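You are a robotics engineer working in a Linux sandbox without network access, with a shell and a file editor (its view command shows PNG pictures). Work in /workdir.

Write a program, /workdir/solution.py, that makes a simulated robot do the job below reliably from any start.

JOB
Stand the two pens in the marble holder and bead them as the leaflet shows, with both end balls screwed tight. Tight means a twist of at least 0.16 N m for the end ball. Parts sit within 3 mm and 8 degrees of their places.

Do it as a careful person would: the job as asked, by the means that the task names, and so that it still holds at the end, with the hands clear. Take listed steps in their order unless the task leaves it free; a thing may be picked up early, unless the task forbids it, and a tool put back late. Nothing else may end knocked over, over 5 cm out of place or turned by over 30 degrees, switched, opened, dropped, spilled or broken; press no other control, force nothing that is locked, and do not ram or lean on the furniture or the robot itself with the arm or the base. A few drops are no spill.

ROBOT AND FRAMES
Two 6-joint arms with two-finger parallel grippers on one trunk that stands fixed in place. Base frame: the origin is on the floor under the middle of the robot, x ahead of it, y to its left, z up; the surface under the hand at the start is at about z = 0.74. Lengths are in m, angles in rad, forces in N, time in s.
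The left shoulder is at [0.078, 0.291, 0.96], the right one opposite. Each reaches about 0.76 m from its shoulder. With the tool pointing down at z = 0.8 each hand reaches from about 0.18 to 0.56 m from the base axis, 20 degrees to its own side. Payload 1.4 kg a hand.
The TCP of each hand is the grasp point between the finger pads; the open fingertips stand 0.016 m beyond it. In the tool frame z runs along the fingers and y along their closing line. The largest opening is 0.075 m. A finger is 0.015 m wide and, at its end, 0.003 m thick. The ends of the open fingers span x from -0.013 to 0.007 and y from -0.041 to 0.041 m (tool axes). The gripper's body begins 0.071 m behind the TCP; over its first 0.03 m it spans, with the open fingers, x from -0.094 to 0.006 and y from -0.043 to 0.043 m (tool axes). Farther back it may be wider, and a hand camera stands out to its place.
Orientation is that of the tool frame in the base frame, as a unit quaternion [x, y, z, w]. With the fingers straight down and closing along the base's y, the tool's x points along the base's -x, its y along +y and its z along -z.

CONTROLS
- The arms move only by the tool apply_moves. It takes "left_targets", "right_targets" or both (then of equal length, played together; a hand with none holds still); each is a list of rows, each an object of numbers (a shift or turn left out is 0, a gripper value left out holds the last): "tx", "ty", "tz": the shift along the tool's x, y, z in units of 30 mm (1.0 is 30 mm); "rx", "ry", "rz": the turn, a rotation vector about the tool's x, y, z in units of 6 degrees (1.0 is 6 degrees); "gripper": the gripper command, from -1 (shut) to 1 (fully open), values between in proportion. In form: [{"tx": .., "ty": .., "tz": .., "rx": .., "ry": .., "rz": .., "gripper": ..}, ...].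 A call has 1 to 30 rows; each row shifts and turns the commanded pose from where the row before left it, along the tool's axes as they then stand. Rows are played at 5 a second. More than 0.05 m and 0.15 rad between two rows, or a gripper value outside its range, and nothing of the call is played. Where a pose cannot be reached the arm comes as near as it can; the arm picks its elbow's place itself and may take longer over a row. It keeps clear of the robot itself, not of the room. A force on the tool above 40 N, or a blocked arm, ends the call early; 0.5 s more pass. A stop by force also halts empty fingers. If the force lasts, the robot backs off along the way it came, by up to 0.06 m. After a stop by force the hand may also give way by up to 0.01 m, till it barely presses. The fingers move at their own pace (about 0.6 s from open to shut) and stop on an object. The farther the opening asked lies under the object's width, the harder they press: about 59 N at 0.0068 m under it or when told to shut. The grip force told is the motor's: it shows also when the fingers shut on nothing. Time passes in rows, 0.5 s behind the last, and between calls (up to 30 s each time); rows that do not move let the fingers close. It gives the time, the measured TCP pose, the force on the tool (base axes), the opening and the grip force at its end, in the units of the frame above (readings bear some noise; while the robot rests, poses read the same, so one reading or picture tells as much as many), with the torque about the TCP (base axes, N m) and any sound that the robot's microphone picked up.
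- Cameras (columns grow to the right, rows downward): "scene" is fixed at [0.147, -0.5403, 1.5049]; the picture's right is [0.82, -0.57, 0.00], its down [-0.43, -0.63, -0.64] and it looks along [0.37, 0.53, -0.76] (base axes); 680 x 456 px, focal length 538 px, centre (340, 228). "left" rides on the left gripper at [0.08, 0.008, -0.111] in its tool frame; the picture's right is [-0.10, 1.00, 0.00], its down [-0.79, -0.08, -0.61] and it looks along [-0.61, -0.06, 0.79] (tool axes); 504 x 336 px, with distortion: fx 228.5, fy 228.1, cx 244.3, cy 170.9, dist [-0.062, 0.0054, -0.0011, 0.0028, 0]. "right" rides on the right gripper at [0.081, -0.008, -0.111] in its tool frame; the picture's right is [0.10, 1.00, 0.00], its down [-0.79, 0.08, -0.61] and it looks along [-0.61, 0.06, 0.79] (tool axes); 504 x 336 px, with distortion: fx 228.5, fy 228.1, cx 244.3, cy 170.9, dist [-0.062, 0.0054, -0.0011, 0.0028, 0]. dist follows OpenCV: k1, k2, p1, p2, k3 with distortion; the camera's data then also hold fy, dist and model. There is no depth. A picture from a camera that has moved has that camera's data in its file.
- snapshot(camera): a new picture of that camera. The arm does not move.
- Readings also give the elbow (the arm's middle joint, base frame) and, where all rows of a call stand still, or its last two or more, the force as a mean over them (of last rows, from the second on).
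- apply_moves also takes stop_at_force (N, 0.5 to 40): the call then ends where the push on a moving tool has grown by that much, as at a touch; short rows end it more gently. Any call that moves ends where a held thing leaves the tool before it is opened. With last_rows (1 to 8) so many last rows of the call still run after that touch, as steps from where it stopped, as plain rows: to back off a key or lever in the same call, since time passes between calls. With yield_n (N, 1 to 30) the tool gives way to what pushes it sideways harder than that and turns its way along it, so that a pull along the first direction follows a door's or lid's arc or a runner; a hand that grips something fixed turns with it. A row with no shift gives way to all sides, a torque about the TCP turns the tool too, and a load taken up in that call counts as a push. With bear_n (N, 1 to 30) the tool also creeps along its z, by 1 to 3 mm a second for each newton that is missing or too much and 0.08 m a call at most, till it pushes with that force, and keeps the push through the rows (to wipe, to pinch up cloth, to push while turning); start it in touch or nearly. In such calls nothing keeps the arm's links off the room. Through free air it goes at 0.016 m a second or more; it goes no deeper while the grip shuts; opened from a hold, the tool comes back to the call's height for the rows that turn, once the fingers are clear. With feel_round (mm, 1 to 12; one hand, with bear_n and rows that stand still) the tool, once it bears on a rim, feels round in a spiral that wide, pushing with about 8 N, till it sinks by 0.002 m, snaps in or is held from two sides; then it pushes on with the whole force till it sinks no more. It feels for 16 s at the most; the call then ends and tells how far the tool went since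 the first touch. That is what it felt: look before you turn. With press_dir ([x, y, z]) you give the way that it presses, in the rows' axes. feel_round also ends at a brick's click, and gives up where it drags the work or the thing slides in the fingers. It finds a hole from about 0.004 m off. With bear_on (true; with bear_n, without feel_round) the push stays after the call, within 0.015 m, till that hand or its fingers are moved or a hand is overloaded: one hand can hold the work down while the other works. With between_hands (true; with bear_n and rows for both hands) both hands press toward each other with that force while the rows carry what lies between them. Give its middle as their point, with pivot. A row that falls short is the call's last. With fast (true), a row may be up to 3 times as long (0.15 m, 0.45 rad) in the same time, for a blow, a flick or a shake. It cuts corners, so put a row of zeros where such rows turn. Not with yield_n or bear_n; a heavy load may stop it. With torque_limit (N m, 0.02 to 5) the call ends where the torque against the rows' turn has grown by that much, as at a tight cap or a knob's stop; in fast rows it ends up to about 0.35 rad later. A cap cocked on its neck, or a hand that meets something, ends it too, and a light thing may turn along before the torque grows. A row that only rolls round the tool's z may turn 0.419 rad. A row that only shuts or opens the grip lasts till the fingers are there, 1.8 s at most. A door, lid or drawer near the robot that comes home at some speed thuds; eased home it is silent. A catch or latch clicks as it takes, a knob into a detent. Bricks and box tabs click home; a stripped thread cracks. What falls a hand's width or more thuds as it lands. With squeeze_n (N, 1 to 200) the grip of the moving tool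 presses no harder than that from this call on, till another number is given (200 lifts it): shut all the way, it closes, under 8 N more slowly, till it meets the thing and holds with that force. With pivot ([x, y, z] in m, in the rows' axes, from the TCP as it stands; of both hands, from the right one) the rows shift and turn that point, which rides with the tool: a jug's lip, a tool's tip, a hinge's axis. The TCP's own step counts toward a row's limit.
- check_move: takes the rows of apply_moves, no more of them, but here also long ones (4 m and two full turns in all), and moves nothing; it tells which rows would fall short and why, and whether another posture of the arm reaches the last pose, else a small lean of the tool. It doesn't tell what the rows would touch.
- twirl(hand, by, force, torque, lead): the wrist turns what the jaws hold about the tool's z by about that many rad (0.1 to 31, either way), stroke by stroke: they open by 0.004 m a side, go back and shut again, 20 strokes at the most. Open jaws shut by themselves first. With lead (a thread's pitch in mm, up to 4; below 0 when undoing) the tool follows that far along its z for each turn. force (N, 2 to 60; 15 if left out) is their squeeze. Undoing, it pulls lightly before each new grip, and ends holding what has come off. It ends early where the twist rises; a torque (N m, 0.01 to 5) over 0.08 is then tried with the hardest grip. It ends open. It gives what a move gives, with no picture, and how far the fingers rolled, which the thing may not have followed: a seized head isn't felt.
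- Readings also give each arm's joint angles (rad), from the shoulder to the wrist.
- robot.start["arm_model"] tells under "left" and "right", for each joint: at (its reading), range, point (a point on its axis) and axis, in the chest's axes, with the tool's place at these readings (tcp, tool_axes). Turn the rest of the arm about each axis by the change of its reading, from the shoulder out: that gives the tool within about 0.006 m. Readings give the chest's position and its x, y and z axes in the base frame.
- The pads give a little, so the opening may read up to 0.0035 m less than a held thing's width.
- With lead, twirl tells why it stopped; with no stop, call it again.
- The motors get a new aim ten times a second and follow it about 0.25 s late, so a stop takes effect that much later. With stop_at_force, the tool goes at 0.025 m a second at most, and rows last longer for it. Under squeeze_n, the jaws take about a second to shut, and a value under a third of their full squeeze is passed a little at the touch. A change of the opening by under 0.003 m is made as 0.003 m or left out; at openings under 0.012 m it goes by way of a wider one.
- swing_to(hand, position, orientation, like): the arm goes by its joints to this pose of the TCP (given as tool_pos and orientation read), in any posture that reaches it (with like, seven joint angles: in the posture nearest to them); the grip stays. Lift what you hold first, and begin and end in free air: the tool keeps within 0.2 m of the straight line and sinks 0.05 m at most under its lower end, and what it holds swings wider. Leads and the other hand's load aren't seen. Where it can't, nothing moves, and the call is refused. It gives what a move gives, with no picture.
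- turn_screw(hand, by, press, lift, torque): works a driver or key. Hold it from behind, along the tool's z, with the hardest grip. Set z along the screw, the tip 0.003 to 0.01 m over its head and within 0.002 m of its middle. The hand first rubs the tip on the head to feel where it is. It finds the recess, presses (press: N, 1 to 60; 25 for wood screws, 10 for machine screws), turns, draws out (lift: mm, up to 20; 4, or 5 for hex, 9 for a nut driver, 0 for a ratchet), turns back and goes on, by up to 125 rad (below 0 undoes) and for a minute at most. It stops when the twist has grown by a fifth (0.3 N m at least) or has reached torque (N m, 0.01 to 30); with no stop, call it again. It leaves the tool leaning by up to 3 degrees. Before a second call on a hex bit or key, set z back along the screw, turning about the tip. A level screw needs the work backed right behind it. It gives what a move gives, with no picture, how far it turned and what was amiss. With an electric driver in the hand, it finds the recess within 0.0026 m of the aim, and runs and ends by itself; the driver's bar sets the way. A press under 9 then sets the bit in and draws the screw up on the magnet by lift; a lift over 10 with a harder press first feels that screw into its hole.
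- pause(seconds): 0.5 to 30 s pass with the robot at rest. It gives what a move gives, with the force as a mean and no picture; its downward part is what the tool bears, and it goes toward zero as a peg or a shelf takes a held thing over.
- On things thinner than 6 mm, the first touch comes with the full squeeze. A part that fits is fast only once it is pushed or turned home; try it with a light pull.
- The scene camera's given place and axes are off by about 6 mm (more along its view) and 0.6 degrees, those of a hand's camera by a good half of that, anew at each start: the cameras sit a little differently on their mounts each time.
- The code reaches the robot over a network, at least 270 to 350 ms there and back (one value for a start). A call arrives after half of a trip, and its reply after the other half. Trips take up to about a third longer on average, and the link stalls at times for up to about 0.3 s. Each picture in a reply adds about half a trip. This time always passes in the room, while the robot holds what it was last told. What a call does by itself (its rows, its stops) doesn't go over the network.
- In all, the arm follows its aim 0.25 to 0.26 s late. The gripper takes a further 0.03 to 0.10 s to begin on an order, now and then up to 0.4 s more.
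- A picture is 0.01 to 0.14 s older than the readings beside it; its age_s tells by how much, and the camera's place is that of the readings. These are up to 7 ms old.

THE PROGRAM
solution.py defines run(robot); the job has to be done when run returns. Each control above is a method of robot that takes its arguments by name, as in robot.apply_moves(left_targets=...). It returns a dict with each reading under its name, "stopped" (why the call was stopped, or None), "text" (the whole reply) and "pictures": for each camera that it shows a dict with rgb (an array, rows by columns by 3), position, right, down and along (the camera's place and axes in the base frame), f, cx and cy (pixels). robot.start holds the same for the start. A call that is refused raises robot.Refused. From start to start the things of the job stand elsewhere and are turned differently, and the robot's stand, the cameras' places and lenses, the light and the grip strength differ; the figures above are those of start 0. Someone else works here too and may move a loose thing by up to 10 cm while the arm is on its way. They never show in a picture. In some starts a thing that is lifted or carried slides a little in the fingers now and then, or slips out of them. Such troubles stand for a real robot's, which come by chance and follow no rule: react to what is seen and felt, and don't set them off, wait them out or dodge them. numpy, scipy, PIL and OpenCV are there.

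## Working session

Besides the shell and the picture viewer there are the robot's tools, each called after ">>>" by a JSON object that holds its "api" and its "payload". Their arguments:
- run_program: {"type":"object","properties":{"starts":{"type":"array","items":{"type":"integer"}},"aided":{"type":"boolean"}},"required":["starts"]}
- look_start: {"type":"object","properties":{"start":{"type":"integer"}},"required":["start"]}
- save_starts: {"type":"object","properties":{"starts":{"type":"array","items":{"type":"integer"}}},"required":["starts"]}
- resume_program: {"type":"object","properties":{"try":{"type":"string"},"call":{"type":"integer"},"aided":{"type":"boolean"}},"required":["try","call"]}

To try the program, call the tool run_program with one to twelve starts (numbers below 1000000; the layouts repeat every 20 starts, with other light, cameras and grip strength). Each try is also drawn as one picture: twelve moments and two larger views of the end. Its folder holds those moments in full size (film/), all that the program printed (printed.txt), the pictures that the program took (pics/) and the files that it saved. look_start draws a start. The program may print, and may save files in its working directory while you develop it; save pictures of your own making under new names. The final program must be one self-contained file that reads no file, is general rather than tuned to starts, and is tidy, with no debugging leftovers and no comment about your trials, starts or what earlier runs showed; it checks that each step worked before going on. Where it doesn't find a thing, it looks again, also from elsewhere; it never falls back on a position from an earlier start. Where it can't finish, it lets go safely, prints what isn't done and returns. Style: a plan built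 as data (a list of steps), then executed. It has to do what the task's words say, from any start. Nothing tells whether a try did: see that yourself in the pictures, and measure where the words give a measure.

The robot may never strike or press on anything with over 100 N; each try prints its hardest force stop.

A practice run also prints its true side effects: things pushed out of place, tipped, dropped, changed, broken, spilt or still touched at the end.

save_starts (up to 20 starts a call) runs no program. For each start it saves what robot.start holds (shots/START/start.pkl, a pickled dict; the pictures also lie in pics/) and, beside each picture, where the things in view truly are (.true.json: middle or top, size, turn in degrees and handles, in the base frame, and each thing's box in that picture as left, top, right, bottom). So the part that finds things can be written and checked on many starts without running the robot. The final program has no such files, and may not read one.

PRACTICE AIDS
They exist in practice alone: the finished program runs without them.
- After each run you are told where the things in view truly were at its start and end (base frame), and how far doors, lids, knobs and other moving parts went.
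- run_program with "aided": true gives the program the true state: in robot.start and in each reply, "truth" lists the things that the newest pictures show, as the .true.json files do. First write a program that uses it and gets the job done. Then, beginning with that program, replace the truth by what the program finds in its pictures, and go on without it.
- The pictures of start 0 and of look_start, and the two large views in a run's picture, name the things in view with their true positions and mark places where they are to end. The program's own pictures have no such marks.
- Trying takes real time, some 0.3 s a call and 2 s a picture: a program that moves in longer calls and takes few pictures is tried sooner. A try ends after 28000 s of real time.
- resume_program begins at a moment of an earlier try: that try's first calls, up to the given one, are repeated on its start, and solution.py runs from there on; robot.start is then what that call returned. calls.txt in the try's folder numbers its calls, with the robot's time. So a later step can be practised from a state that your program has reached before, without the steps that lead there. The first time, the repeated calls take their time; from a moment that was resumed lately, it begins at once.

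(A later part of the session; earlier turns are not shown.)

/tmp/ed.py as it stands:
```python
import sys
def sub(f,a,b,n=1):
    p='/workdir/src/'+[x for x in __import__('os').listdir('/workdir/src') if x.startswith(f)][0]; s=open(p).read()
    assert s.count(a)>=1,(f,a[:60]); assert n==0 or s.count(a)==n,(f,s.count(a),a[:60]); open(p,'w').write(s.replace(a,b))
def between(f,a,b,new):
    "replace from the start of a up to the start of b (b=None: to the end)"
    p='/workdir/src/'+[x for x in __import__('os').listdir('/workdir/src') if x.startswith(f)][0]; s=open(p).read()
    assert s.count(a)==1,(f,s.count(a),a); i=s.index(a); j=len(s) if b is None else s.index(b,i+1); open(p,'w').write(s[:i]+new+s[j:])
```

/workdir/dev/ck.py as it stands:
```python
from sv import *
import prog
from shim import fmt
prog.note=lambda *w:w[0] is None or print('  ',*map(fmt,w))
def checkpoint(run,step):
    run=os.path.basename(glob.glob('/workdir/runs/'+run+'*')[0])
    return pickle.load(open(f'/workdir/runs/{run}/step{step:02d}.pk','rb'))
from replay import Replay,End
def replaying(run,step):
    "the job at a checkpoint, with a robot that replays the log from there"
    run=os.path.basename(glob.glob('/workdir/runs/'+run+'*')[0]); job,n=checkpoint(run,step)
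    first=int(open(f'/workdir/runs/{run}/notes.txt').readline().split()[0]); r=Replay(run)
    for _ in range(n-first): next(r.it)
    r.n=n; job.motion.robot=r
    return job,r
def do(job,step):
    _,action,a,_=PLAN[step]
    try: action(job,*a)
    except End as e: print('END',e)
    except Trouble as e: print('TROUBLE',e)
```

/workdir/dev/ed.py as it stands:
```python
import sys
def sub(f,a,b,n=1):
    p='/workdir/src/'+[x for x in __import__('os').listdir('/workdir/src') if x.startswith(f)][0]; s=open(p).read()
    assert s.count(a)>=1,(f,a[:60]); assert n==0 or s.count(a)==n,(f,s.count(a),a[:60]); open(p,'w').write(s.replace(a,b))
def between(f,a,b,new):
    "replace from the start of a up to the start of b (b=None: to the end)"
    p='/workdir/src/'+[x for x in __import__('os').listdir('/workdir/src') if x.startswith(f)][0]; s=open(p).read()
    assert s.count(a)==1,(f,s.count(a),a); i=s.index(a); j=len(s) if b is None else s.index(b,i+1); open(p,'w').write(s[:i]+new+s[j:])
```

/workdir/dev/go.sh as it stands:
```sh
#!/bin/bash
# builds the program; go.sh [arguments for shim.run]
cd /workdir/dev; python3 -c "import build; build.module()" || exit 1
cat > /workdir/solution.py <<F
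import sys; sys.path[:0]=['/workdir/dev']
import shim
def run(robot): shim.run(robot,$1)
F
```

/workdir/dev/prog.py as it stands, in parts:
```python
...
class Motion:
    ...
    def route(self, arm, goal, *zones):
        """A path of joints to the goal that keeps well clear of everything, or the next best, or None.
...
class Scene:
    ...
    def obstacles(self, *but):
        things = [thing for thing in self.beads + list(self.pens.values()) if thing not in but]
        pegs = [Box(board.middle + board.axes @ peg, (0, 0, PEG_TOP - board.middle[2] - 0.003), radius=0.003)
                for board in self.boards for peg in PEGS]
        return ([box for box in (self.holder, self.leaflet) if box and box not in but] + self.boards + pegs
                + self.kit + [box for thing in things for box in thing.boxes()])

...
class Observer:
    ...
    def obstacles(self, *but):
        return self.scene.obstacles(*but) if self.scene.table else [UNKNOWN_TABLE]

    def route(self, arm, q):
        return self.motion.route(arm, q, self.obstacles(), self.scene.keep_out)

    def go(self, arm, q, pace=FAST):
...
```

>>> {"api": "run_program", "payload": {"starts": [142,150,152,156,141,145,149,153,154,155], "aided": true}}

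```text
start 142: the program ran to its end; ended at 2313 s after 1206 calls; force stops 1, the hardest at 41 N; side effects: none; picture: runs/047_start142/film.png
truly, at the start (base frame, m): marble pen holder middle [0.446, -0.009, 0.768], turned -56.0 degrees; beadable pen middle [0.213, 0.014, 0.758], turned 173.0 degrees; round bead middle [0.394, -0.191, 0.758], turned 79.0 degrees; disc bead middle [0.299, 0.244, 0.759], turned -89.0 degrees; melon bead middle [0.328, -0.277, 0.748], turned 38.0 degrees; disc bead middle [0.198, -0.154, 0.759], turned -87.0 degrees; round bead middle [0.481, 0.111, 0.748], turned 39.0 degrees; beadable pen middle [0.267, 0.007, 0.758], turned -6.0 degrees; round bead middle [0.203, 0.238, 0.748], turned -104.0 degrees; hexagon bead middle [0.419, -0.273, 0.748], turned 58.0 degrees; barrel bead middle [0.336, 0.119, 0.748], turned -174.0 degrees; hexagon bead middle [0.257, -0.173, 0.758], turned -91.0 degrees; end ball middle [0.416, 0.181, 0.759], turned 121.0 degrees; end ball middle [0.332, -0.084, 0.749], turned 70.0 degrees; spare bead middle [0.24, 0.187, 0.763], turned -89.0 degrees; spare bead middle [0.378, -0.144, 0.763], turned -87.0 degrees
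truly, at the end (base frame, m): marble pen holder middle [0.465, -0.011, 0.768], turned -70.0 degrees; beadable pen middle [0.452, 0.023, 0.827], turned 5.0 degrees; round bead middle [0.452, 0.023, 0.892], turned 107.0 degrees; disc bead middle [0.452, 0.023, 0.88], turned -71.0 degrees; melon bead middle [0.452, 0.023, 0.868], turned 107.0 degrees; disc bead middle [0.452, 0.023, 0.856], turned -47.0 degrees; round bead middle [0.452, 0.022, 0.844], turned 110.0 degrees; beadable pen middle [0.478, -0.046, 0.827], turned -24.0 degrees; round bead middle [0.478, -0.046, 0.844], turned -27.0 degrees; hexagon bead middle [0.478, -0.047, 0.86], turned 136.0 degrees; barrel bead middle [0.478, -0.047, 0.876], turned -130.0 degrees; hexagon bead middle [0.479, -0.047, 0.892], turned -166.0 degrees; end ball middle [0.479, -0.047, 0.909], turned 150.0 degrees; end ball middle [0.452, 0.023, 0.909], turned 116.0 degrees; letter tile middle [0.324, -0.49, 0.769], turned -90.0 degrees; letter tile middle [0.37, -0.49, 0.769], turned -90.0 degrees
Trouble: the teal round is out of reach.
Trouble: the left arm stopped in row 3 (left hand): the force on the tool passed its limit
Both pens stand beaded in the holder, with their end balls tight.

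start 150: the program ran to its end; ended at 2235 s after 1219 calls; force stops 0; side effects: none; picture: runs/047_start150/film.png
truly, at the start (base frame, m): marble pen holder middle [0.432, -0.02, 0.768], turned 4.0 degrees; beadable pen middle [0.204, -0.029, 0.758], turned 178.0 degrees; round bead middle [0.422, -0.303, 0.748], turned 30.0 degrees; disc bead middle [0.325, 0.168, 0.759], turned -90.0 degrees; melon bead middle [0.226, -0.216, 0.748], turned -161.0 degrees; disc bead middle [0.265, -0.192, 0.759], turned -90.0 degrees; round bead middle [0.176, 0.082, 0.748], turned -117.0 degrees; beadable pen middle [0.258, -0.031, 0.758], turned -2.0 degrees; round bead middle [0.433, 0.235, 0.748], turned 136.0 degrees; hexagon bead middle [0.214, -0.153, 0.748], turned -88.0 degrees; barrel bead middle [0.463, 0.071, 0.748], turned -39.0 degrees; hexagon bead middle [0.406, -0.255, 0.758], turned 53.0 degrees; end ball middle [0.306, 0.201, 0.749], turned 134.0 degrees; end ball middle [0.389, -0.145, 0.749], turned -56.0 degrees; spare bead middle [0.265, 0.112, 0.763], turned -90.0 degrees; bead board middle [0.355, 0.14, 0.751], turned -90.0 degrees
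truly, at the end (base frame, m): marble pen holder middle [0.432, -0.02, 0.768], turned 4.0 degrees; beadable pen middle [0.469, -0.018, 0.827], turned 7.0 degrees; round bead middle [0.471, -0.018, 0.892], turned 143.0 degrees; disc bead middle [0.47, -0.017, 0.856], turned -77.0 degrees; melon bead middle [0.471, -0.018, 0.868], turned -53.0 degrees; disc bead middle [0.471, -0.018, 0.88], turned 23.0 degrees; round bead middle [0.47, -0.018, 0.844], turned 16.0 degrees; beadable pen middle [0.397, -0.024, 0.827], turned -70.0 degrees; round bead middle [0.398, -0.024, 0.844], turned -168.0 degrees; hexagon bead middle [0.398, -0.024, 0.86], turned -167.0 degrees; barrel bead middle [0.398, -0.024, 0.876], turned 30.0 degrees; hexagon bead middle [0.399, -0.025, 0.892], turned 168.0 degrees; end ball middle [0.399, -0.025, 0.909], turned -4.0 degrees; end ball middle [0.471, -0.018, 0.909], turned -9.0 degrees; letter tile middle [0.324, -0.54, 0.769], turned -90.0 degrees; letter tile middle [0.37, -0.54, 0.769], turned -90.0 degrees
Trouble: the green melon is no longer where it was.
Both pens stand beaded in the holder, with their end balls tight.

start 152: the program ran to its end; ended at 1717 s after 907 calls; force stops 0; side effects: none; picture: runs/047_start152/film.png
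truly, at the start (base frame, m): marble pen holder middle [0.436, -0.062, 0.768], turned -48.0 degrees; beadable pen middle [0.238, -0.055, 0.758], turned 179.0 degrees; round bead middle [0.343, -0.015, 0.748], turned -155.0 degrees; disc bead middle [0.304, 0.163, 0.759], turned -93.0 degrees; melon bead middle [0.351, -0.308, 0.748], turned 51.0 degrees; disc bead middle [0.256, -0.191, 0.759], turned -87.0 degrees; round bead middle [0.348, 0.216, 0.748], turned 162.0 degrees; beadable pen middle [0.291, -0.057, 0.758], turned -1.0 degrees; round bead middle [0.351, 0.081, 0.758], turned 9.0 degrees; hexagon bead middle [0.302, -0.305, 0.748], turned 10.0 degrees; barrel bead middle [0.492, 0.082, 0.748], turned -137.0 degrees; hexagon bead middle [0.176, -0.198, 0.748], turned -154.0 degrees; end ball middle [0.303, 0.216, 0.749], turned 34.0 degrees; end ball middle [0.357, -0.209, 0.759], turned 92.0 degrees; pen rest middle [0.265, -0.027, 0.747], turned -92.0 degrees; spare bead middle [0.424, 0.156, 0.759], turned -93.0 degrees
truly, at the end (base frame, m): marble pen holder middle [0.436, -0.062, 0.768], turned -48.0 degrees; beadable pen middle [0.413, -0.034, 0.827], turned -88.0 degrees; round bead middle [0.414, -0.034, 0.844], turned -111.0 degrees; disc bead middle [0.414, -0.033, 0.88], turned -115.0 degrees; melon bead middle [0.414, -0.033, 0.868], turned 159.0 degrees; disc bead middle [0.414, -0.034, 0.856], turned 9.0 degrees; round bead middle [0.414, -0.033, 0.892], turned -169.0 degrees; beadable pen middle [0.46, -0.087, 0.827], turned 1.0 degrees; round bead middle [0.461, -0.087, 0.844], turned 27.0 degrees; hexagon bead middle [0.46, -0.086, 0.86], turned 139.0 degrees; barrel bead middle [0.461, -0.086, 0.876], turned -108.0 degrees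; hexagon bead middle [0.461, -0.085, 0.892], turned -7.0 degrees; end ball middle [0.461, -0.085, 0.909], turned -18.0 degrees; letter tile middle [0.324, -0.54, 0.769], turned -90.0 degrees; letter tile middle [0.37, -0.54, 0.769], turned -90.0 degrees; tile holder middle [0.325, -0.54, 0.751], turned -90.0 degrees
Trouble: the right arm falls short.
Trouble: the left arm has no clear way.
Trouble: the left arm has no clear way.
Trouble: the left arm has no clear way.
Trouble: the left arm has no clear way.
Trouble: the left arm has no clear way.
Trouble: the right hand has no room to turn.
Not done: screw the gold pen's end ball tight.

start 156: the program ran to its end; ended at 1437 s after 837 calls; force stops 0; side effects: none; picture: runs/047_start156/film.png
truly, at the start (base frame, m): marble pen holder middle [0.572, 0.026, 0.768], turned -92.0 degrees; beadable pen middle [0.393, 0.059, 0.758], turned -179.0 degrees; round bead middle [0.346, -0.01, 0.748], turned -81.0 degrees; disc bead middle [0.489, 0.273, 0.759], turned -91.0 degrees; melon bead middle [0.624, 0.127, 0.748], turned -147.0 degrees; disc bead middle [0.445, -0.091, 0.759], turned -94.0 degrees; round bead middle [0.527, 0.282, 0.758], turned 160.0 degrees; beadable pen middle [0.447, 0.059, 0.758], turned 1.0 degrees; round bead middle [0.332, 0.18, 0.748], turned -27.0 degrees; hexagon bead middle [0.378, -0.052, 0.748], turned -80.0 degrees; barrel bead middle [0.478, 0.159, 0.748], turned 45.0 degrees; hexagon bead middle [0.445, -0.233, 0.748], turned -169.0 degrees; end ball middle [0.436, 0.329, 0.749], turned 74.0 degrees; end ball middle [0.636, 0.032, 0.749], turned -165.0 degrees; letter tile middle [0.382, -0.44, 0.769], turned -90.0 degrees; spare bead middle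 [0.428, 0.218, 0.763], turned -91.0 degrees
truly, at the end (base frame, m): marble pen holder middle [0.572, 0.026, 0.768], turned -92.0 degrees; beadable pen middle [0.573, 0.062, 0.827], turned -44.0 degrees; round bead middle [0.573, 0.061, 0.844], turned -7.0 degrees; disc bead middle [0.573, 0.062, 0.88], turned -74.0 degrees; melon bead middle [0.573, 0.062, 0.868], turned -145.0 degrees; disc bead middle [0.573, 0.062, 0.856], turned -52.0 degrees; round bead middle [0.573, 0.062, 0.892], turned 179.0 degrees; beadable pen middle [0.57, -0.011, 0.827], turned -58.0 degrees; round bead middle [0.57, -0.01, 0.844], turned -1.0 degrees; hexagon bead middle [0.57, -0.01, 0.86], turned 14.0 degrees; barrel bead middle [0.57, -0.01, 0.876], turned 91.0 degrees; hexagon bead middle [0.57, -0.011, 0.892], turned -48.0 degrees; end ball middle [0.436, 0.329, 0.749], turned 74.0 degrees; end ball middle [0.636, 0.032, 0.749], turned -165.0 degrees; letter tile middle [0.382, -0.44, 0.769], turned -90.0 degrees; letter tile middle [0.428, -0.44, 0.769], turned -90.0 degrees
Trouble: the target is not where it was.
Trouble: the orange hexagon cannot be made out.
Trouble: the end ball is out of reach.
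Trouble: the end ball is out of reach.
Trouble: the end ball is out of reach.
Trouble: the end ball is out of reach.
Trouble: the end ball is out of reach.
Trouble: the end ball is out of reach.
Not done: set an end ball on the gold pen; screw the gold pen's end ball tight; set an end

start 141: the program ran to its end; ended at 2423 s after 1265 calls; force stops 0; side effects: none; picture: runs/047_start141/film.png
truly, at the start (base frame, m): marble pen holder middle [0.445, 0.016, 0.768], turned 82.0 degrees; beadable pen middle [0.277, 0.068, 0.758], turned 179.0 degrees; round bead middle [0.521, 0.038, 0.748], turned -33.0 degrees; disc bead middle [0.346, 0.259, 0.759], turned -92.0 degrees; melon bead middle [0.229, -0.011, 0.748], turned -112.0 degrees; disc bead middle [0.315, -0.092, 0.759], turned -90.0 degrees; round bead middle [0.233, 0.23, 0.748], turned 178.0 degrees; beadable pen middle [0.331, 0.066, 0.758], turned -1.0 degrees; round bead middle [0.4, 0.167, 0.748], turned 136.0 degrees; hexagon bead middle [0.275, -0.05, 0.748], turned 103.0 degrees; barrel bead middle [0.389, 0.261, 0.758], turned 26.0 degrees; hexagon bead middle [0.497, -0.192, 0.748], turned -109.0 degrees; end ball middle [0.265, 0.329, 0.749], turned 145.0 degrees; end ball middle [0.379, -0.059, 0.747], turned 176.0 degrees; letter tile middle [0.328, -0.44, 0.769], turned -90.0 degrees; letter tile middle [0.282, -0.44, 0.769], turned -90.0 degrees
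truly, at the end (base frame, m): marble pen holder middle [0.445, 0.016, 0.768], turned 81.0 degrees; beadable pen middle [0.45, 0.052, 0.827], turned -109.0 degrees; round bead middle [0.451, 0.051, 0.844], turned -46.0 degrees; disc bead middle [0.45, 0.052, 0.88], turned -107.0 degrees; melon bead middle [0.451, 0.052, 0.868], turned -177.0 degrees; disc bead middle [0.451, 0.052, 0.856], turned -60.0 degrees; round bead middle [0.45, 0.052, 0.892], turned 113.0 degrees; beadable pen middle [0.44, -0.021, 0.827], turned -52.0 degrees; round bead middle [0.44, -0.021, 0.844], turned -141.0 degrees; hexagon bead middle [0.44, -0.021, 0.86], turned 158.0 degrees; barrel bead middle [0.44, -0.021, 0.876], turned -69.0 degrees; hexagon bead middle [0.44, -0.022, 0.892], turned -57.0 degrees; end ball middle [0.441, -0.023, 0.909], turned 27.0 degrees; end ball middle [0.45, 0.052, 0.909], turned 29.0 degrees; letter tile middle [0.282, -0.44, 0.769], turned -90.0 degrees; letter tile middle [0.328, -0.44, 0.769], turned -90.0 degrees
Trouble: the end ball will not stand upright.
Trouble: the left arm has no clear way.
Trouble: the left arm has no clear way.
Trouble: the left arm has no clear way.
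Trouble: the left arm has no clear way.
Trouble: the left arm has no clear way.
Trouble: the left arm has no clear way.
Not done: see that both pens look as in the leaflet.

start 145: the program ran to its end; ended at 2069 s after 973 calls; force stops 0; side effects: pn bead00 on the floor; picture: runs/047_start145/film.png
truly, at the start (base frame, m): marble pen holder middle [0.501, -0.267, 0.768], turned -37.0 degrees; beadable pen middle [0.375, 0.088, 0.758], turned 180.0 degrees; round bead middle [0.616, -0.143, 0.748], turned 125.0 degrees; disc bead middle [0.51, 0.271, 0.759], turned -85.0 degrees; melon bead middle [0.284, -0.12, 0.748], turned 59.0 degrees; disc bead middle [0.367, -0.092, 0.759], turned -91.0 degrees; round bead middle [0.47, 0.251, 0.758], turned 41.0 degrees; beadable pen middle [0.429, 0.088, 0.758], turned 0.0 degrees; round bead middle [0.596, 0.155, 0.748], turned 102.0 degrees; hexagon bead middle [0.444, -0.038, 0.748], turned -112.0 degrees; barrel bead middle [0.564, 0.298, 0.758], turned -65.0 degrees; hexagon bead middle [0.272, -0.137, 0.749], turned 69.0 degrees; end ball middle [0.669, 0.263, 0.749], turned -33.0 degrees; end ball middle [0.298, -0.077, 0.749], turned 105.0 degrees; letter tile middle [0.332, -0.44, 0.769], turned -90.0 degrees; letter tile middle [0.378, -0.44, 0.769], turned -90.0 degrees
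truly, at the end (base frame, m): marble pen holder middle [0.484, -0.264, 0.768], turned -21.0 degrees; beadable pen middle [0.45, -0.25, 0.827], turned -36.0 degrees; disc bead middle [0.451, -0.249, 0.88], turned -175.0 degrees; melon bead middle [0.451, -0.25, 0.868], turned 50.0 degrees; disc bead middle [0.451, -0.25, 0.856], turned -3.0 degrees; round bead middle [0.451, -0.25, 0.844], turned 33.0 degrees; beadable pen middle [0.518, -0.277, 0.827], turned -62.0 degrees; round bead middle [0.596, 0.155, 0.748], turned 102.0 degrees; hexagon bead middle [0.444, -0.038, 0.748], turned -112.0 degrees; barrel bead middle [0.564, 0.298, 0.758], turned -65.0 degrees; hexagon bead middle [0.272, -0.137, 0.749], turned 69.0 degrees; end ball middle [0.669, 0.263, 0.749], turned -33.0 degrees; end ball middle [0.34, -0.044, 0.749], turned 95.0 degrees; letter tile middle [0.332, -0.44, 0.769], turned -90.0 degrees; letter tile middle [0.378, -0.44, 0.769], turned -90.0 degrees; letter tile middle [0.424, -0.44, 0.769], turned -90.0 degrees
Trouble: the pink round is not on the gold pen.
Trouble: the fingers met something on the way down.
Trouble: it is nowhere to be seen.
Trouble: it is nowhere to be seen.
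Trouble: it is nowhere to be seen.
Trouble: it is nowhere to be seen.
Trouble: it is nowhere to be seen.
Trouble: it is nowhere to be seen.
Not done: thread bead 5 of the gold pen (pink round); thread bead 1 of the purple pen (tea

start 149: the program ran to its end; ended at 1954 s after 1052 calls; force stops 0; side effects: none; picture: runs/047_start149/film.png
truly, at the start (base frame, m): marble pen holder middle [0.381, 0.04, 0.768], turned -77.0 degrees; beadable pen middle [0.238, -0.005, 0.758], turned -175.0 degrees; round bead middle [0.331, -0.297, 0.748], turned -131.0 degrees; disc bead middle [0.325, 0.218, 0.759], turned -90.0 degrees; melon bead middle [0.194, -0.133, 0.748], turned -151.0 degrees; disc bead middle [0.264, -0.163, 0.759], turned -90.0 degrees; round bead middle [0.36, 0.27, 0.748], turned -108.0 degrees; beadable pen middle [0.291, -0.001, 0.758], turned 5.0 degrees; round bead middle [0.438, 0.184, 0.758], turned -54.0 degrees; hexagon bead middle [0.195, -0.047, 0.748], turned -151.0 degrees; barrel bead middle [0.221, 0.138, 0.748], turned -94.0 degrees; hexagon bead middle [0.402, -0.096, 0.748], turned 161.0 degrees; end ball middle [0.424, 0.259, 0.749], turned -52.0 degrees; end ball middle [0.462, 0.058, 0.749], turned 151.0 degrees; pen rest middle [0.262, 0.026, 0.747], turned -86.0 degrees; spare bead middle [0.265, 0.162, 0.763], turned -90.0 degrees
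truly, at the end (base frame, m): marble pen holder middle [0.381, 0.04, 0.768], turned -77.0 degrees; beadable pen middle [0.374, 0.076, 0.827], turned -121.0 degrees; round bead middle [0.375, 0.076, 0.892], turned -5.0 degrees; disc bead middle [0.375, 0.076, 0.856], turned -112.0 degrees; melon bead middle [0.374, 0.076, 0.868], turned -112.0 degrees; disc bead middle [0.375, 0.076, 0.88], turned -86.0 degrees; round bead middle [0.374, 0.076, 0.844], turned -142.0 degrees; beadable pen middle [0.388, 0.004, 0.827], turned -34.0 degrees; round bead middle [0.388, 0.004, 0.844], turned -39.0 degrees; hexagon bead middle [0.388, 0.003, 0.86], turned -58.0 degrees; barrel bead middle [0.388, 0.003, 0.876], turned -40.0 degrees; hexagon bead middle [0.388, 0.003, 0.892], turned 157.0 degrees; end ball middle [0.388, 0.002, 0.909], turned -66.0 degrees; end ball middle [0.375, 0.076, 0.909], turned 82.0 degrees; letter tile middle [0.324, -0.49, 0.769], turned -90.0 degrees; letter tile middle [0.37, -0.49, 0.769], turned -90.0 degrees
Trouble: the right arm has no clear way.
Trouble: the right arm has no clear way.
Trouble: the right arm has no clear way.
Trouble: the right arm has no clear way.
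Trouble: the right arm has no clear way.
Trouble: the right arm has no clear way.
Not done: see that both pens look as in the leaflet.

start 153: the program ran to its end; ended at 1576 s after 885 calls; force stops 0; side effects: none; picture: runs/047_start153/film.png
truly, at the start (base frame, m): marble pen holder middle [0.452, 0.067, 0.768], turned 178.0 degrees; beadable pen middle [0.293, 0.059, 0.758], turned -179.0 degrees; round bead middle [0.232, 0.106, 0.748], turned -140.0 degrees; disc bead middle [0.383, 0.243, 0.759], turned -86.0 degrees; melon bead middle [0.427, -0.222, 0.748], turned -156.0 degrees; disc bead middle [0.305, -0.103, 0.759], turned -91.0 degrees; round bead middle [0.539, 0.241, 0.748], turned 119.0 degrees; beadable pen middle [0.347, 0.059, 0.758], turned 1.0 degrees; round bead middle [0.511, 0.158, 0.748], turned -41.0 degrees; hexagon bead middle [0.501, -0.177, 0.758], turned 87.0 degrees; barrel bead middle [0.227, 0.269, 0.748], turned -106.0 degrees; hexagon bead middle [0.259, -0.052, 0.748], turned -8.0 degrees; end ball middle [0.405, 0.307, 0.749], turned -155.0 degrees; end ball middle [0.397, -0.006, 0.749], turned 166.0 degrees; spare bead middle [0.327, 0.183, 0.763], turned -86.0 degrees; pen rest middle [0.32, 0.088, 0.747], turned -90.0 degrees
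truly, at the end (base frame, m): marble pen holder middle [0.452, 0.067, 0.768], turned 178.0 degrees; beadable pen middle [0.416, 0.067, 0.827], turned 7.0 degrees; round bead middle [0.417, 0.065, 0.884], turned -56.0 degrees; disc bead middle [0.416, 0.08, 0.804], turned 114.0 degrees; melon bead middle [0.417, 0.066, 0.86], turned -135.0 degrees; disc bead middle [0.417, 0.066, 0.872], turned 59.0 degrees; round bead middle [0.417, 0.067, 0.844], turned 48.0 degrees; beadable pen middle [0.488, 0.065, 0.827], turned -60.0 degrees; round bead middle [0.488, 0.065, 0.844], turned 38.0 degrees; hexagon bead middle [0.488, 0.065, 0.86], turned -148.0 degrees; barrel bead middle [0.488, 0.065, 0.876], turned 170.0 degrees; hexagon bead middle [0.488, 0.065, 0.892], turned 72.0 degrees; end ball middle [0.405, 0.307, 0.749], turned -155.0 degrees; end ball middle [0.417, 0.065, 0.909], turned -126.0 degrees; letter tile middle [0.282, -0.44, 0.769], turned -90.0 degrees; letter tile middle [0.328, -0.44, 0.769], turned -90.0 degrees
Trouble: the target is not where it was.
Trouble: the right arm falls short.
Trouble: the right arm falls short.
Trouble: the right arm falls short.
Trouble: the right arm falls short.
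Trouble: the right arm falls short.
Trouble: the right arm falls short.
Not done: set an end ball on the purple pen; screw the purple pen's end ball tight; see th

start 154: the program ran to its end; ended at 1952 s after 991 calls; force stops 0; side effects: none; picture: runs/047_start154/film.png
truly, at the start (base frame, m): marble pen holder middle [0.491, 0.083, 0.768], turned -46.0 degrees; beadable pen middle [0.301, 0.065, 0.758], turned 179.0 degrees; round bead middle [0.251, -0.097, 0.748], turned -168.0 degrees; disc bead middle [0.389, 0.257, 0.759], turned -86.0 degrees; melon bead middle [0.554, -0.039, 0.748], turned 171.0 degrees; disc bead middle [0.315, -0.092, 0.759], turned -90.0 degrees; round bead middle [0.383, 0.338, 0.748], turned -129.0 degrees; beadable pen middle [0.355, 0.063, 0.758], turned -1.0 degrees; round bead middle [0.268, 0.221, 0.748], turned 48.0 degrees; hexagon bead middle [0.27, -0.218, 0.748], turned 27.0 degrees; barrel bead middle [0.25, 0.081, 0.748], turned 9.0 degrees; hexagon bead middle [0.494, -0.047, 0.748], turned 161.0 degrees; end ball middle [0.256, 0.292, 0.749], turned -40.0 degrees; end ball middle [0.426, -0.192, 0.749], turned 27.0 degrees; spare bead middle [0.334, 0.197, 0.763], turned -86.0 degrees; pen rest middle [0.329, 0.093, 0.747], turned -92.0 degrees
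truly, at the end (base frame, m): marble pen holder middle [0.491, 0.083, 0.768], turned -46.0 degrees; beadable pen middle [0.465, 0.109, 0.827], turned -44.0 degrees; round bead middle [0.465, 0.109, 0.892], turned -78.0 degrees; disc bead middle [0.465, 0.109, 0.856], turned -52.0 degrees; melon bead middle [0.465, 0.109, 0.868], turned 113.0 degrees; disc bead middle [0.465, 0.109, 0.88], turned 11.0 degrees; round bead middle [0.465, 0.109, 0.844], turned -88.0 degrees; beadable pen middle [0.517, 0.056, 0.827], turned 7.0 degrees; round bead middle [0.517, 0.056, 0.844], turned 110.0 degrees; hexagon bead middle [0.517, 0.056, 0.86], turned 90.0 degrees; barrel bead middle [0.518, 0.056, 0.876], turned 99.0 degrees; hexagon bead middle [0.518, 0.055, 0.892], turned 153.0 degrees; end ball middle [0.518, 0.055, 0.909], turned -54.0 degrees; end ball middle [0.465, 0.109, 0.909], turned -39.0 degrees; letter tile middle [0.328, -0.44, 0.769], turned -90.0 degrees; letter tile middle [0.374, -0.44, 0.769], turned -90.0 degrees
Both pens stand beaded in the holder, with their end balls tight.

start 155: the program ran to its end; ended at 2049 s after 1039 calls; force stops 0; side effects: none; picture: runs/047_start155/film.png
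truly, at the start (base frame, m): marble pen holder middle [0.409, 0.103, 0.768], turned 165.0 degrees; beadable pen middle [0.243, 0.059, 0.758], turned -179.0 degrees; round bead middle [0.329, -0.202, 0.748], turned -45.0 degrees; disc bead middle [0.365, 0.272, 0.759], turned -99.0 degrees; melon bead middle [0.203, -0.068, 0.748], turned -79.0 degrees; disc bead middle [0.291, -0.079, 0.759], turned -88.0 degrees; round bead middle [0.202, 0.044, 0.748], turned 85.0 degrees; beadable pen middle [0.297, 0.059, 0.758], turned 1.0 degrees; round bead middle [0.22, 0.3, 0.748], turned 94.0 degrees; hexagon bead middle [0.393, -0.219, 0.748], turned -14.0 degrees; barrel bead middle [0.404, 0.259, 0.758], turned 148.0 degrees; hexagon bead middle [0.338, 0.024, 0.748], turned 165.0 degrees; end ball middle [0.243, 0.169, 0.749], turned -10.0 degrees; end ball middle [0.435, -0.042, 0.749], turned 151.0 degrees; spare bead middle [0.297, 0.226, 0.763], turned -99.0 degrees; bead board middle [0.39, 0.239, 0.751], turned -99.0 degrees
truly, at the end (base frame, m): marble pen holder middle [0.409, 0.103, 0.768], turned 165.0 degrees; beadable pen middle [0.376, 0.112, 0.827], turned -17.0 degrees; round bead middle [0.377, 0.111, 0.892], turned -35.0 degrees; disc bead middle [0.376, 0.111, 0.856], turned -76.0 degrees; melon bead middle [0.377, 0.112, 0.868], turned 10.0 degrees; disc bead middle [0.377, 0.111, 0.88], turned -37.0 degrees; round bead middle [0.376, 0.111, 0.844], turned 105.0 degrees; beadable pen middle [0.445, 0.095, 0.827], turned -63.0 degrees; round bead middle [0.446, 0.095, 0.844], turned 0.0 degrees; hexagon bead middle [0.447, 0.095, 0.86], turned -24.0 degrees; barrel bead middle [0.447, 0.095, 0.876], turned 120.0 degrees; hexagon bead middle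 [0.447, 0.095, 0.892], turned -164.0 degrees; end ball middle [0.447, 0.096, 0.909], turned -98.0 degrees; end ball middle [0.377, 0.111, 0.909], turned -80.0 degrees; letter tile middle [0.278, -0.44, 0.769], turned -90.0 degrees; letter tile middle [0.324, -0.44, 0.769], turned -90.0 degrees
Trouble: the left arm falls short.
Both pens stand beaded in the holder, with their end balls tight.
```

```bash
cd /workdir/dev; cat tr.py; for s in 141 149; do echo == $s; tail -32 ../runs/047_start$s/notes.txt | cut -c1-150; done; grep -c DOUBT ../runs/047*/notes.txt; grep -c ERROR ../runs/047*/notes.txt
```

```text
"tr.py run [lines before]: the notes before each printed trouble"
import sys,glob
n=int(sys.argv[2]) if len(sys.argv)>2 else 4
for f in sorted(glob.glob('/workdir/runs/'+sys.argv[1]+'*/notes.txt')):
    L=open(f).read().splitlines(); print('==',f.split('/')[-2],L[-1]); last=None; step=''
    for i,l in enumerate(L):
        if ' STEP ' in l: step=l.split('STEP ')[1]
        if 'PRINT Trouble' in l:
            key=(step,l.split('PRINT')[1])
            if key!=last:
                print(' -',step)
                for x in [x for x in L[:i] if 'CHECKPOINT' not in x and ' STEP ' not in x and 'PRINT' not in x][-n:] if n else []: print('     ',x[:130])
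            print('   ',l[:100]); last=key
== 141
1180 2223 stroke 4.23 0 13.7 52.1 [-1 -4.8 -3.6] 0.06 10.1
1185 2238 stroke 4.46 0 13.7 51.9 [6.1 2.3 0.2] 0.08 10.1
1190 2250 stroke 4.7 0 13.3 52.1 [5.8 2.2 0.1] 0.1 10.1
1195 2265 stroke 4.93 0 13.3 51.7 [-1.6 -3.5 -2.8] 0.08 10.1
1200 2280 stroke 5.17 0 13.3 51.7 [-4 -4.4 -3.5] 0.09 10.1
1206 2295 stroke 5.4 0 13.7 52.2 [-1.6 -4.1 -0.3] 0.06 10.1
1212 2311 stroke 5.64 0 13.7 52 [-0.3 -4.1 -4.3] 0.01 10.1
1217 2326 stroke 5.87 0 13.7 52 [-1.7 -4 -2.5] 0.06 10.1
1226 2345 stopped stopped in row 16 (right hand): the torque grew by the amount asked; the commanded pose is now the measured one
1226 2345 stroke 6.03 1 13.3 52.4 [-0.9 -1 -1.5] -0.05 10.1
1234 2365 stroke 6.26 0 13.7 52.1 [5.1 3.1 0.9] 0.1 10.1
1240 2374 stopped stopped in row 3 (right hand): the torque grew by the amount asked; the commanded pose is now the measured one
1240 2374 stroke 6.27 1 13.7 51.8 [-4.4 -1.7 -0.4] -0.01 10.1
1245 2381 stopped stopped in row 2 (right hand): the torque grew by the amount asked; the commanded pose is now the measured one
1245 2381 stroke 6.27 1 13.3 52.2 [-6 -2.8 -0.2] -0.01 10.1
1250 2387 stopped stopped in row 2 (right hand): the torque grew by the amount asked; the commanded pose is now the measured one
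1250 2387 stroke 6.28 1 13.3 52.1 [-6.6 -2.5 0] -0.06 10.1
1256 2397 CHECKPOINT 20 cpu 117
1256 2397 STEP inspect
1256 2397 PRINT Trouble: the left arm has no clear way.
1256 2397 STEP inspect
1258 2403 PRINT Trouble: the left arm has no clear way.
1258 2403 STEP inspect
1259 2405 PRINT Trouble: the left arm has no clear way.
1259 2405 STEP inspect
1260 2407 PRINT Trouble: the left arm has no clear way.
1260 2407 STEP inspect
1261 2409 PRINT Trouble: the left arm has no clear way.
1261 2409 STEP inspect
1262 2411 PRINT Trouble: the left arm has no clear way.
1265 2423 PRINT Not done: see that both pens look as in the leaflet.
1265 2423 END cpu 121
== 149
969 1762 stroke 3.69 0 13.4 53.2 [-4.1 2.2 0.4] -0.01 10.2
976 1777 stroke 3.95 0 13.4 52.8 [-4.6 2.7 -0.4] 0.04 10.1
981 1792 stroke 4.22 0 13.6 53 [-4.3 1.6 0] 0.04 10.2
987 1806 stroke 4.48 0 13.6 52.9 [6.5 -4.9 2.4] 0.06 10.2
992 1820 stroke 4.75 0 13.6 52.8 [-6.2 3.2 -0.6] 0.04 10.2
997 1834 stroke 5.01 0 13.4 53.2 [-3.8 1.2 0.7] 0.03 10.2
1003 1848 stroke 5.28 0 13.3 53.3 [2.4 -2.4 2.7] 0.07 10.2
1009 1863 stroke 5.54 0 13.4 52.9 [-4 2.3 0.8] 0.08 10.2
1015 1878 stroke 5.8 0 13.4 53 [-3.2 2.2 0.4] 0.02 10.2
1020 1896 stopped stopped in row 22 (left hand): the torque grew by the amount asked; the commanded pose is now the measured one
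1020 1896 stroke 6.02 1 13.7 52.6 [3.4 -2.1 2.1] -0.09 10.1
1027 1907 stopped stopped in row 3 (left hand): the torque grew by the amount asked; the commanded pose is now the measured one
1027 1907 stroke 6.04 1 13.4 52.5 [-1.3 2.1 -0.2] -0.1 10.1
1032 1914 stopped stopped in row 3 (left hand): the torque grew by the amount asked; the commanded pose is now the measured one
1032 1914 stroke 6.06 1 13.4 53.3 [3.1 -2.7 0.3] -0.07 10.1
1037 1921 stopped stopped in row 3 (left hand): the torque grew by the amount asked; the commanded pose is now the measured one
1037 1921 stroke 6.09 1 13.3 53.2 [0.2 -0.2 1.5] -0.01 10.1
1043 1931 CHECKPOINT 20 cpu 79
1043 1931 STEP inspect
1043 1931 PRINT Trouble: the right arm has no clear way.
1043 1931 STEP inspect
1045 1936 PRINT Trouble: the right arm has no clear way.
1045 1936 STEP inspect
1046 1938 PRINT Trouble: the right arm has no clear way.
1046 1938 STEP inspect
1047 1940 PRINT Trouble: the right arm has no clear way.
1047 1940 STEP inspect
1048 1942 PRINT Trouble: the right arm has no clear way.
1048 1942 STEP inspect
1049 1944 PRINT Trouble: the right arm has no clear way.
1052 1954 PRINT Not done: see that both pens look as in the leaflet.
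1052 1954 END cpu 83
../runs/047_start141/notes.txt:0
../runs/047_start142/notes.txt:1
../runs/047_start145/notes.txt:1
../runs/047_start149/notes.txt:0
../runs/047_start150/notes.txt:0
../runs/047_start152/notes.txt:0
../runs/047_start153/notes.txt:0
../runs/047_start154/notes.txt:0
../runs/047_start155/notes.txt:1
../runs/047_start156/notes.txt:0
../runs/047_start141/notes.txt:0
../runs/047_start142/notes.txt:0
../runs/047_start145/notes.txt:0
../runs/047_start149/notes.txt:0
../runs/047_start150/notes.txt:0
../runs/047_start152/notes.txt:0
../runs/047_start153/notes.txt:0
../runs/047_start154/notes.txt:0
../runs/047_start155/notes.txt:0
../runs/047_start156/notes.txt:0
```

```bash
cd /workdir/dev; cat > /tmp/e3.py <<'E'
import sys; sys.path.insert(0,'/workdir/dev')
from ed import *
sub('p6','''        return self.motion.route(arm, q, self.obstacles(), self.scene.keep_out)
''','''        """A path to a posture that, if it can, also stays out of where a moved thing may be."""
        path = self.motion.route(arm, q, self.obstacles(), self.scene.keep_out) if self.scene.keep_out else None
        return self.motion.route(arm, q, self.obstacles()) if path is None else path
''')
E
python3 /tmp/e3.py; ./go.sh "last=99"; python3 tr.py 047_start152 14 | cut -c1-170; grep -n "CHECKPOINT 1[5-9]\|CHECKPOINT 20" ../runs/047_start152/notes.txt; python3 t46.py 2>/dev/null | tail -5; cat t46.py
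```

```text
== 047_start152 907 1717 END cpu 74
 - tighten gold
      550 939 ball at [410 -38.8 912.7] [1.7 2.6 -0.4]
      556 953 stroke 0.303 0 13.9 52.8 [2.5 1.1 1.4] 0.08 10.2
      562 969 stroke 0.606 0 13.5 52.8 [-3.1 -3.3 0.8] 0.03 10.2
      567 984 stroke 0.911 0 13.5 53.2 [-3 -3.5 0.3] 0.05 10.2
      572 998 stroke 1.21 0 13.5 52.9 [-5.4 -4.9 -0.3] 0.11 10.2
      578 1014 stroke 1.52 0 13.5 52.6 [-3.2 -3 -0.9] -0.01 10.2
      583 1029 stroke 1.82 0 13.5 53.3 [-5.1 -4.7 0.4] 0.1 10.2
      588 1044 stroke 2.13 0 13.5 53.5 [-3 -3.7 0.2] 0.02 10.2
      593 1058 stroke 2.43 0 13.5 52.8 [0.8 -0.9 0.7] 0.06 10.2
      598 1073 stroke 2.73 0 13.5 53.1 [-2.7 -3.3 -0.2] 0.04 10.2
      604 1090 stroke 3.03 0 13.5 52.7 [-2.5 -2.5 0.2] 0.05 10.2
      611 1107 stroke 3.32 0 13.5 52.9 [-4 -3.9 -0.9] 0.05 10.2
      617 1123 stroke 3.62 0 13.5 53 [-4.1 -4.9 -1.1] 0.04 10.2
      624 1141 stopped None
    624 1141 PRINT Trouble: the right arm falls short.
 - tighten gold
      550 939 ball at [410 -38.8 912.7] [1.7 2.6 -0.4]
      556 953 stroke 0.303 0 13.9 52.8 [2.5 1.1 1.4] 0.08 10.2
      562 969 stroke 0.606 0 13.5 52.8 [-3.1 -3.3 0.8] 0.03 10.2
      567 984 stroke 0.911 0 13.5 53.2 [-3 -3.5 0.3] 0.05 10.2
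      572 998 stroke 1.21 0 13.5 52.9 [-5.4 -4.9 -0.3] 0.11 10.2
      578 1014 stroke 1.52 0 13.5 52.6 [-3.2 -3 -0.9] -0.01 10.2
      583 1029 stroke 1.82 0 13.5 53.3 [-5.1 -4.7 0.4] 0.1 10.2
      588 1044 stroke 2.13 0 13.5 53.5 [-3 -3.7 0.2] 0.02 10.2
      593 1058 stroke 2.43 0 13.5 52.8 [0.8 -0.9 0.7] 0.06 10.2
      598 1073 stroke 2.73 0 13.5 53.1 [-2.7 -3.3 -0.2] 0.04 10.2
      604 1090 stroke 3.03 0 13.5 52.7 [-2.5 -2.5 0.2] 0.05 10.2
      611 1107 stroke 3.32 0 13.5 52.9 [-4 -3.9 -0.9] 0.05 10.2
      617 1123 stroke 3.62 0 13.5 53 [-4.1 -4.9 -1.1] 0.04 10.2
      624 1141 stopped None
    629 1152 PRINT Trouble: the left arm has no clear way.
    630 1154 PRINT Trouble: the left arm has no clear way.
    631 1156 PRINT Trouble: the left arm has no clear way.
    632 1158 PRINT Trouble: the left arm has no clear way.
    633 1160 PRINT Trouble: the left arm has no clear way.
 - tighten purple
      715 1284 trimmed 0 17
      716 1284 trimmed 0 16
      717 1284 trimmed 0 15
      718 1284 trimmed 0 14
      719 1284 trimmed 0 13
      720 1284 trimmed 0 12
      721 1284 trimmed 0 11
      722 1284 trimmed 0 10
      723 1284 trimmed 0 9
      724 1284 trimmed 0 8
      725 1284 trimmed 0 7
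      726 1284 trimmed 0 6
      727 1284 trimmed 0 5
      728 1284 trimmed 0 4
    728 1284 PRINT Trouble: the right hand has no room to turn.
222:425 733 CHECKPOINT 15 cpu 53
237:467 809 CHECKPOINT 16 cpu 55
262:512 880 CHECKPOINT 17 cpu 58
303:636 1170 CHECKPOINT 18 cpu 64
331:685 1242 CHECKPOINT 19 cpu 67
400:891 1694 CHECKPOINT 20 cpu 73
   gap as read 54.0 (np.int64(8), np.int64(13)) fingers 31.1 (np.int64(35), np.int64(11)) self 29.1
047_start153 882 right ow 1 (row 1: the arm would meet the other arm; short by 0.035 m and 0.07 rad)
   gap as read 53.9 (np.int64(8), np.int64(13)) fingers 31.1 (np.int64(35), np.int64(11)) self 29.1
047_start155 287 left w 4 (row 4: the arm would meet the other arm; short by 0.004 m and 0.0 rad)
   gap as read 47.6 (np.int64(8), np.int64(5)) fingers 11.9 (np.int64(44), np.int64(31)) self 3.9
from ck import *
"all replies in which the robot told of a self-collision or reach problem, with my clearance"
S0=next(records('045_start100'))[2]
for d in sorted(glob.glob('/workdir/runs/04[0-9]*/log.pk')):
    run=d.split('/')[-2]
    A=None
    for i,(n,k,r) in enumerate(records(run)):
        if n=='start': 
            A=[Arm(c,dict(r,arm_model=S0['arm_model'],pictures=S0['pictures'])) for c in('left','right')]
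        if isinstance(r,str) or n!='apply_moves': continue
        for a in A: a.read(r)
        if 'out of reach' in r['text']:
            a=A['right_targets' in k]; o=A[a is A[0]]
            print(run,i,a.name,[l for l in r['text'].split('\n') if 'reach' in l][0][60:160])
            m,ra=a.balls(a.chain(a.q),a.width); t,rt=o.balls(o.chain(o.q),o.width)
            g=norm(m[:,None]-t)-ra[:,None]-rt; j=np.unravel_index(np.argmin(g[36:,36:]),g[36:,36:].shape)
            print('   gap as read',round(g[36:,36:].min()*1e3,1),j,'fingers',round(g.min()*1e3,1),np.unravel_index(np.argmin(g),g.shape),'self',round(a.self_clearance(a.q,a.width,o)*1e3,1))
```

```bash
cd /workdir/dev; sed -i 's#04\[0-9\]\*#047*#' t46.py; python3 t46.py; sed -n '262,282p;331,352p' ../runs/047_start152/notes.txt | cut -c1-130;  cat t56.py
```

```text
047_start141 1148 right ow 1 (row 1: the arm can't take that pose from this posture; short by 0.0 m and 0.052 rad)
   gap as read 27.6 (np.int64(13), np.int64(6)) fingers 19.0 (np.int64(29), np.int64(35)) self 17.0
047_start152 624 right ow 28 (row 28: the arm would meet the other arm; short by 0.001 m and 0.052 rad)
   gap as read 59.1 (np.int64(13), np.int64(10)) fingers 13.0 (np.int64(20), np.int64(35)) self 11.0
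047_start153 872 right ow 4 (row 4: the arm would meet the other arm; short by 0.034 m and 0.07 rad)
   gap as read 54.4 (np.int64(8), np.int64(13)) fingers 31.2 (np.int64(35), np.int64(11)) self 29.2
047_start153 874 right ow 1 (row 1: the arm would meet the other arm; short by 0.035 m and 0.07 rad)
   gap as read 54.3 (np.int64(8), np.int64(13)) fingers 31.4 (np.int64(35), np.int64(11)) self 29.4
047_start153 876 right ow 1 (row 1: the arm would meet the other arm; short by 0.034 m and 0.07 rad)
   gap as read 54.2 (np.int64(8), np.int64(13)) fingers 31.3 (np.int64(35), np.int64(11)) self 29.3
047_start153 878 right ow 1 (row 1: the arm would meet the other arm; short by 0.034 m and 0.07 rad)
   gap as read 54.1 (np.int64(8), np.int64(13)) fingers 31.2 (np.int64(35), np.int64(11)) self 29.2
047_start153 880 right ow 1 (row 1: the arm would meet the other arm; short by 0.035 m and 0.07 rad)
   gap as read 54.0 (np.int64(8), np.int64(13)) fingers 31.1 (np.int64(35), np.int64(11)) self 29.1
047_start153 882 right ow 1 (row 1: the arm would meet the other arm; short by 0.035 m and 0.07 rad)
   gap as read 53.9 (np.int64(8), np.int64(13)) fingers 31.1 (np.int64(35), np.int64(11)) self 29.1
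047_start155 287 left w 4 (row 4: the arm would meet the other arm; short by 0.004 m and 0.0 rad)
   gap as read 47.6 (np.int64(8), np.int64(5)) fingers 11.9 (np.int64(44), np.int64(31)) self 3.9
512 880 CHECKPOINT 17 cpu 58
512 880 STEP tighten gold
516 888 track [-0.9 0.5 1.7] 0.521
518 893 bead end ball right 1 0.751 0.906 [-1.5 -0.6 -1]
520 896 bead end ball right 1 0.702 0.969 [1.2 -0.7 0.5]
522 900 bead end ball right 1 0.734 1 [0.8 0.541 0.341]
522 900 ball at [408.2 -41.4 913.1] [-1.7 -0.4 -0.4]
527 913 barrel 1.66 0.549
534 922 holding 10.2 [-0.9 -0.1 -0.1]
539 926 trimmed -1 26
540 926 trimmed -1 25
541 926 trimmed -1 24
542 926 trimmed -1 23
546 932 bead end ball right 1 0.708 0.875 [0.8 2.8 0.4]
548 935 bead end ball right 1 0.699 0.938 [1.1 -0.6 0.3]
550 939 bead end ball right 1 0.69 0.969 [0.495 0.992 0.849]
550 939 ball at [410 -38.8 912.7] [1.7 2.6 -0.4]
556 953 stroke 0.303 0 13.9 52.8 [2.5 1.1 1.4] 0.08 10.2
562 969 stroke 0.606 0 13.5 52.8 [-3.1 -3.3 0.8] 0.03 10.2
567 984 stroke 0.911 0 13.5 53.2 [-3 -3.5 0.3] 0.05 10.2
572 998 stroke 1.21 0 13.5 52.9 [-5.4 -4.9 -0.3] 0.11 10.2
685 1242 CHECKPOINT 19 cpu 67
685 1242 STEP tighten purple
689 1250 track [-1.2 0.2 3.2] 0.51
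691 1254 bead end ball right 1 0.683 0.969 [2.4 -1.5 2.7]
693 1258 bead end ball right 1 0.697 1 [0.235 -0.461 -0.004]
695 1262 bead end ball right 1 0.704 1 [0.383 0.67 0.641]
695 1262 ball at [459 -96.3 913.7] [4.1 -2.8 0.2]
700 1275 barrel 0.667 0.591
703 1280 holding 9.9 [-0.4 -1.3 2.4]
706 1284 trimmed 0 26
707 1284 trimmed 0 25
708 1284 trimmed 0 24
709 1284 trimmed 0 23
710 1284 trimmed 0 22
711 1284 trimmed 0 21
712 1284 trimmed 0 20
713 1284 trimmed 0 19
714 1284 trimmed 0 18
715 1284 trimmed 0 17
716 1284 trimmed 0 16
717 1284 trimmed 0 15
718 1284 trimmed 0 14
"t56.py run step a b: replay a tighten step, printing each move's pose, heading, slack and aim offset"
from ck import *
import prog045
run,step,a,b=sys.argv[1],int(sys.argv[2]),int(sys.argv[3]),int(sys.argv[4])
job,n=checkpoint(run,step); run=os.path.basename(glob.glob('/workdir/runs/'+run+'*')[0])
first=int(open(f'/workdir/runs/{run}/notes.txt').readline().split()[0])
for i,(nm,k,r) in enumerate(records(run)):
    if a<=i+first<=b and not isinstance(r,str) and nm=='apply_moves':
        arm=job.arms['right_targets' in k]; arm.read(r); rows=k[arm.name+'_targets']; p,R=arm.pose()
        lim=np.minimum(arm.q-arm.low,arm.high-arm.q); tot=np.array([[x.get(c,0) for c in ROW_KEYS] for x in rows]).sum(0)*ROW_UNITS
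        print(i+first,arm.name[0],len(rows),'grip' if 'gripper' in rows[0] else (tot[:3]*1e3).round(1),arm.q.round(2),'lim%d %.2f bend %.2f'%(lim.argmin(),lim.min(),arm.q[2]-FOREARM_BEND),((p+R@BALL_SPOT)*1e3).round(1),'h%.0f p%.1f'%(np.degrees(heading_of(R[:,1]))-90,np.degrees(np.arccos(-R[2,2]))),arm.force.round(0),(r['stopped'] or '')[:20])
```

```bash
cd /workdir/dev; python3 tr.py 047_start153 10 | cut -c1-170; grep "STEP\|confirm\|lowered" ../runs/047_start153/notes.txt | cut -c1-110 | head -40
```

```text
== 047_start153 885 1576 END cpu 77
 - stand gold 1
      46 104 track [-0.3 0.7 5.2] 0.393
      50 118 gold 0.758 0.459 [0.406 0.424] [0.406 0.792] 0.976 [0.273 0.06 0.758]
      50 118 gold 0.745 0.152 [0.228 0.354] [0.228 0.971] 0.667 [0.339 0.059 0.745]
      54 126 pen fit 0.494
      56 129 pen fit 0.489
      61 137 picked gold left [-1.2 0 4.5] 1.9
      61 137 watched 0.451 0 -60.2 3
      65 150 held pen [0.002 0.002 1] 0.461
      68 153 track [-5 -5.8 -14.4] 0.205
      68 153 pen right -0.84 0.464
    68 153 PRINT Trouble: the target is not where it was.
 - thread purple end ball 4
      838 1499 stroke 5.76 0 13.4 56.8 [-2.7 1.5 1.2] 0.03 10.1
      844 1515 stopped stopped in row 21 (left hand): the torque grew by the amount asked; the commanded pose is now the measured one
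      844 1515 stroke 5.97 1 13.2 57.3 [3.7 -2.3 2.6] -0.06 10.1
      851 1525 stopped stopped in row 3 (left hand): the torque grew by the amount asked; the commanded pose is now the measured one
      851 1525 stroke 5.98 1 13.7 56.7 [-2.5 2.1 0.8] -0.13 10.1
      857 1533 stopped stopped in row 6 (left hand): the torque grew by the amount asked; the commanded pose is now the measured one
      857 1533 stroke 6.03 1 13.2 56.8 [0 0.3 0.1] -0.2 10.1
      865 1543 stopped stopped in row 3 (left hand): the torque grew by the amount asked; the commanded pose is now the measured one
      865 1543 stroke 6.03 1 13.7 57.4 [0.9 -0.7 -0.3] -0.17 10.1
      872 1555 stopped None
    872 1555 PRINT Trouble: the right arm falls short.
    874 1557 PRINT Trouble: the right arm falls short.
    876 1560 PRINT Trouble: the right arm falls short.
    878 1562 PRINT Trouble: the right arm falls short.
    880 1564 PRINT Trouble: the right arm falls short.
    882 1567 PRINT Trouble: the right arm falls short.
0 0 STEP survey
44 76 STEP check_holder
46 104 STEP find_hidden
46 104 STEP bring_holder_in_reach
46 104 STEP clear_the_way
46 104 STEP stand gold 1
68 153 STEP stand gold 1
109 238 confirm right [1] False
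109 238 STEP stand purple -1
141 303 confirm right [1] False
141 303 STEP thread gold pink round 0
175 359 lowered 28.9 [-4.7 1.1 -0.8] [1 0.5 -7.1]
187 369 lowered 1.07 [-1.3 1.4 0.3] [-0.1 0 -34.9]
191 373 confirm right [1 1] False
191 373 STEP thread gold white disc 1
228 431 lowered 0.759 [-1.7 0.9 -0.3] [0.1 0.2 -35.2]
232 435 confirm right [1 1 1] False
232 435 STEP thread gold green melon 2
264 493 lowered 25.3 [-1.8 -2.7 -1.1] [0.8 0.8 -10.7]
275 505 lowered 1.45 [-1.9 -0.9 -0.1] [-0.1 -1 -34.6]
279 509 confirm left [1 0.933 0 1] True
285 519 confirm right [1 1 0.133 1] False
285 519 STEP thread gold white disc 3
315 576 lowered 29.6 [-4.5 3.3 -1.1] [0.1 -0.2 -6.4]
323 583 lowered 30.5 [-5.3 2.9 -2.1] [-0.1 0 -5.5]
338 597 lowered 0.225 [1.6 0.1 1.1] [0.3 -0.6 -35.8]
342 601 confirm right [1 1 0 0.6 0.667] True
356 634 confirm left [1 1 0 1 1] False
356 634 STEP thread gold pink round 4
389 685 lowered 0.715 [-0.4 1.3 0.5] [0.2 0.5 -28.3]
393 689 confirm right [1 0.733 0 0.933 0.067 1] True
407 722 confirm left [1 0.667 0 1 0.733 1] False
407 722 STEP thread purple teal round 0
437 776 lowered 25.7 [-0.1 0 -1.6] [-0.2 -0.2 -10.3]
444 783 lowered 26.1 [-2 1.4 -1.3] [0.5 -0.6 -9.9]
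454 793 lowered 24.7 [-1.6 1.3 -1.1] [0.2 0 -11.3]
461 800 lowered 28.4 [-1.5 -0.3 0] [1.5 -0.9 -7.6]
472 810 lowered 26.7 [2.2 -2.2 1.2] [0.1 -0.1 -9.3]
479 818 lowered 0.0628 [2 0.4 0.2] [-0.6 -0.1 -35.9]
483 822 confirm right [1 1] False
```

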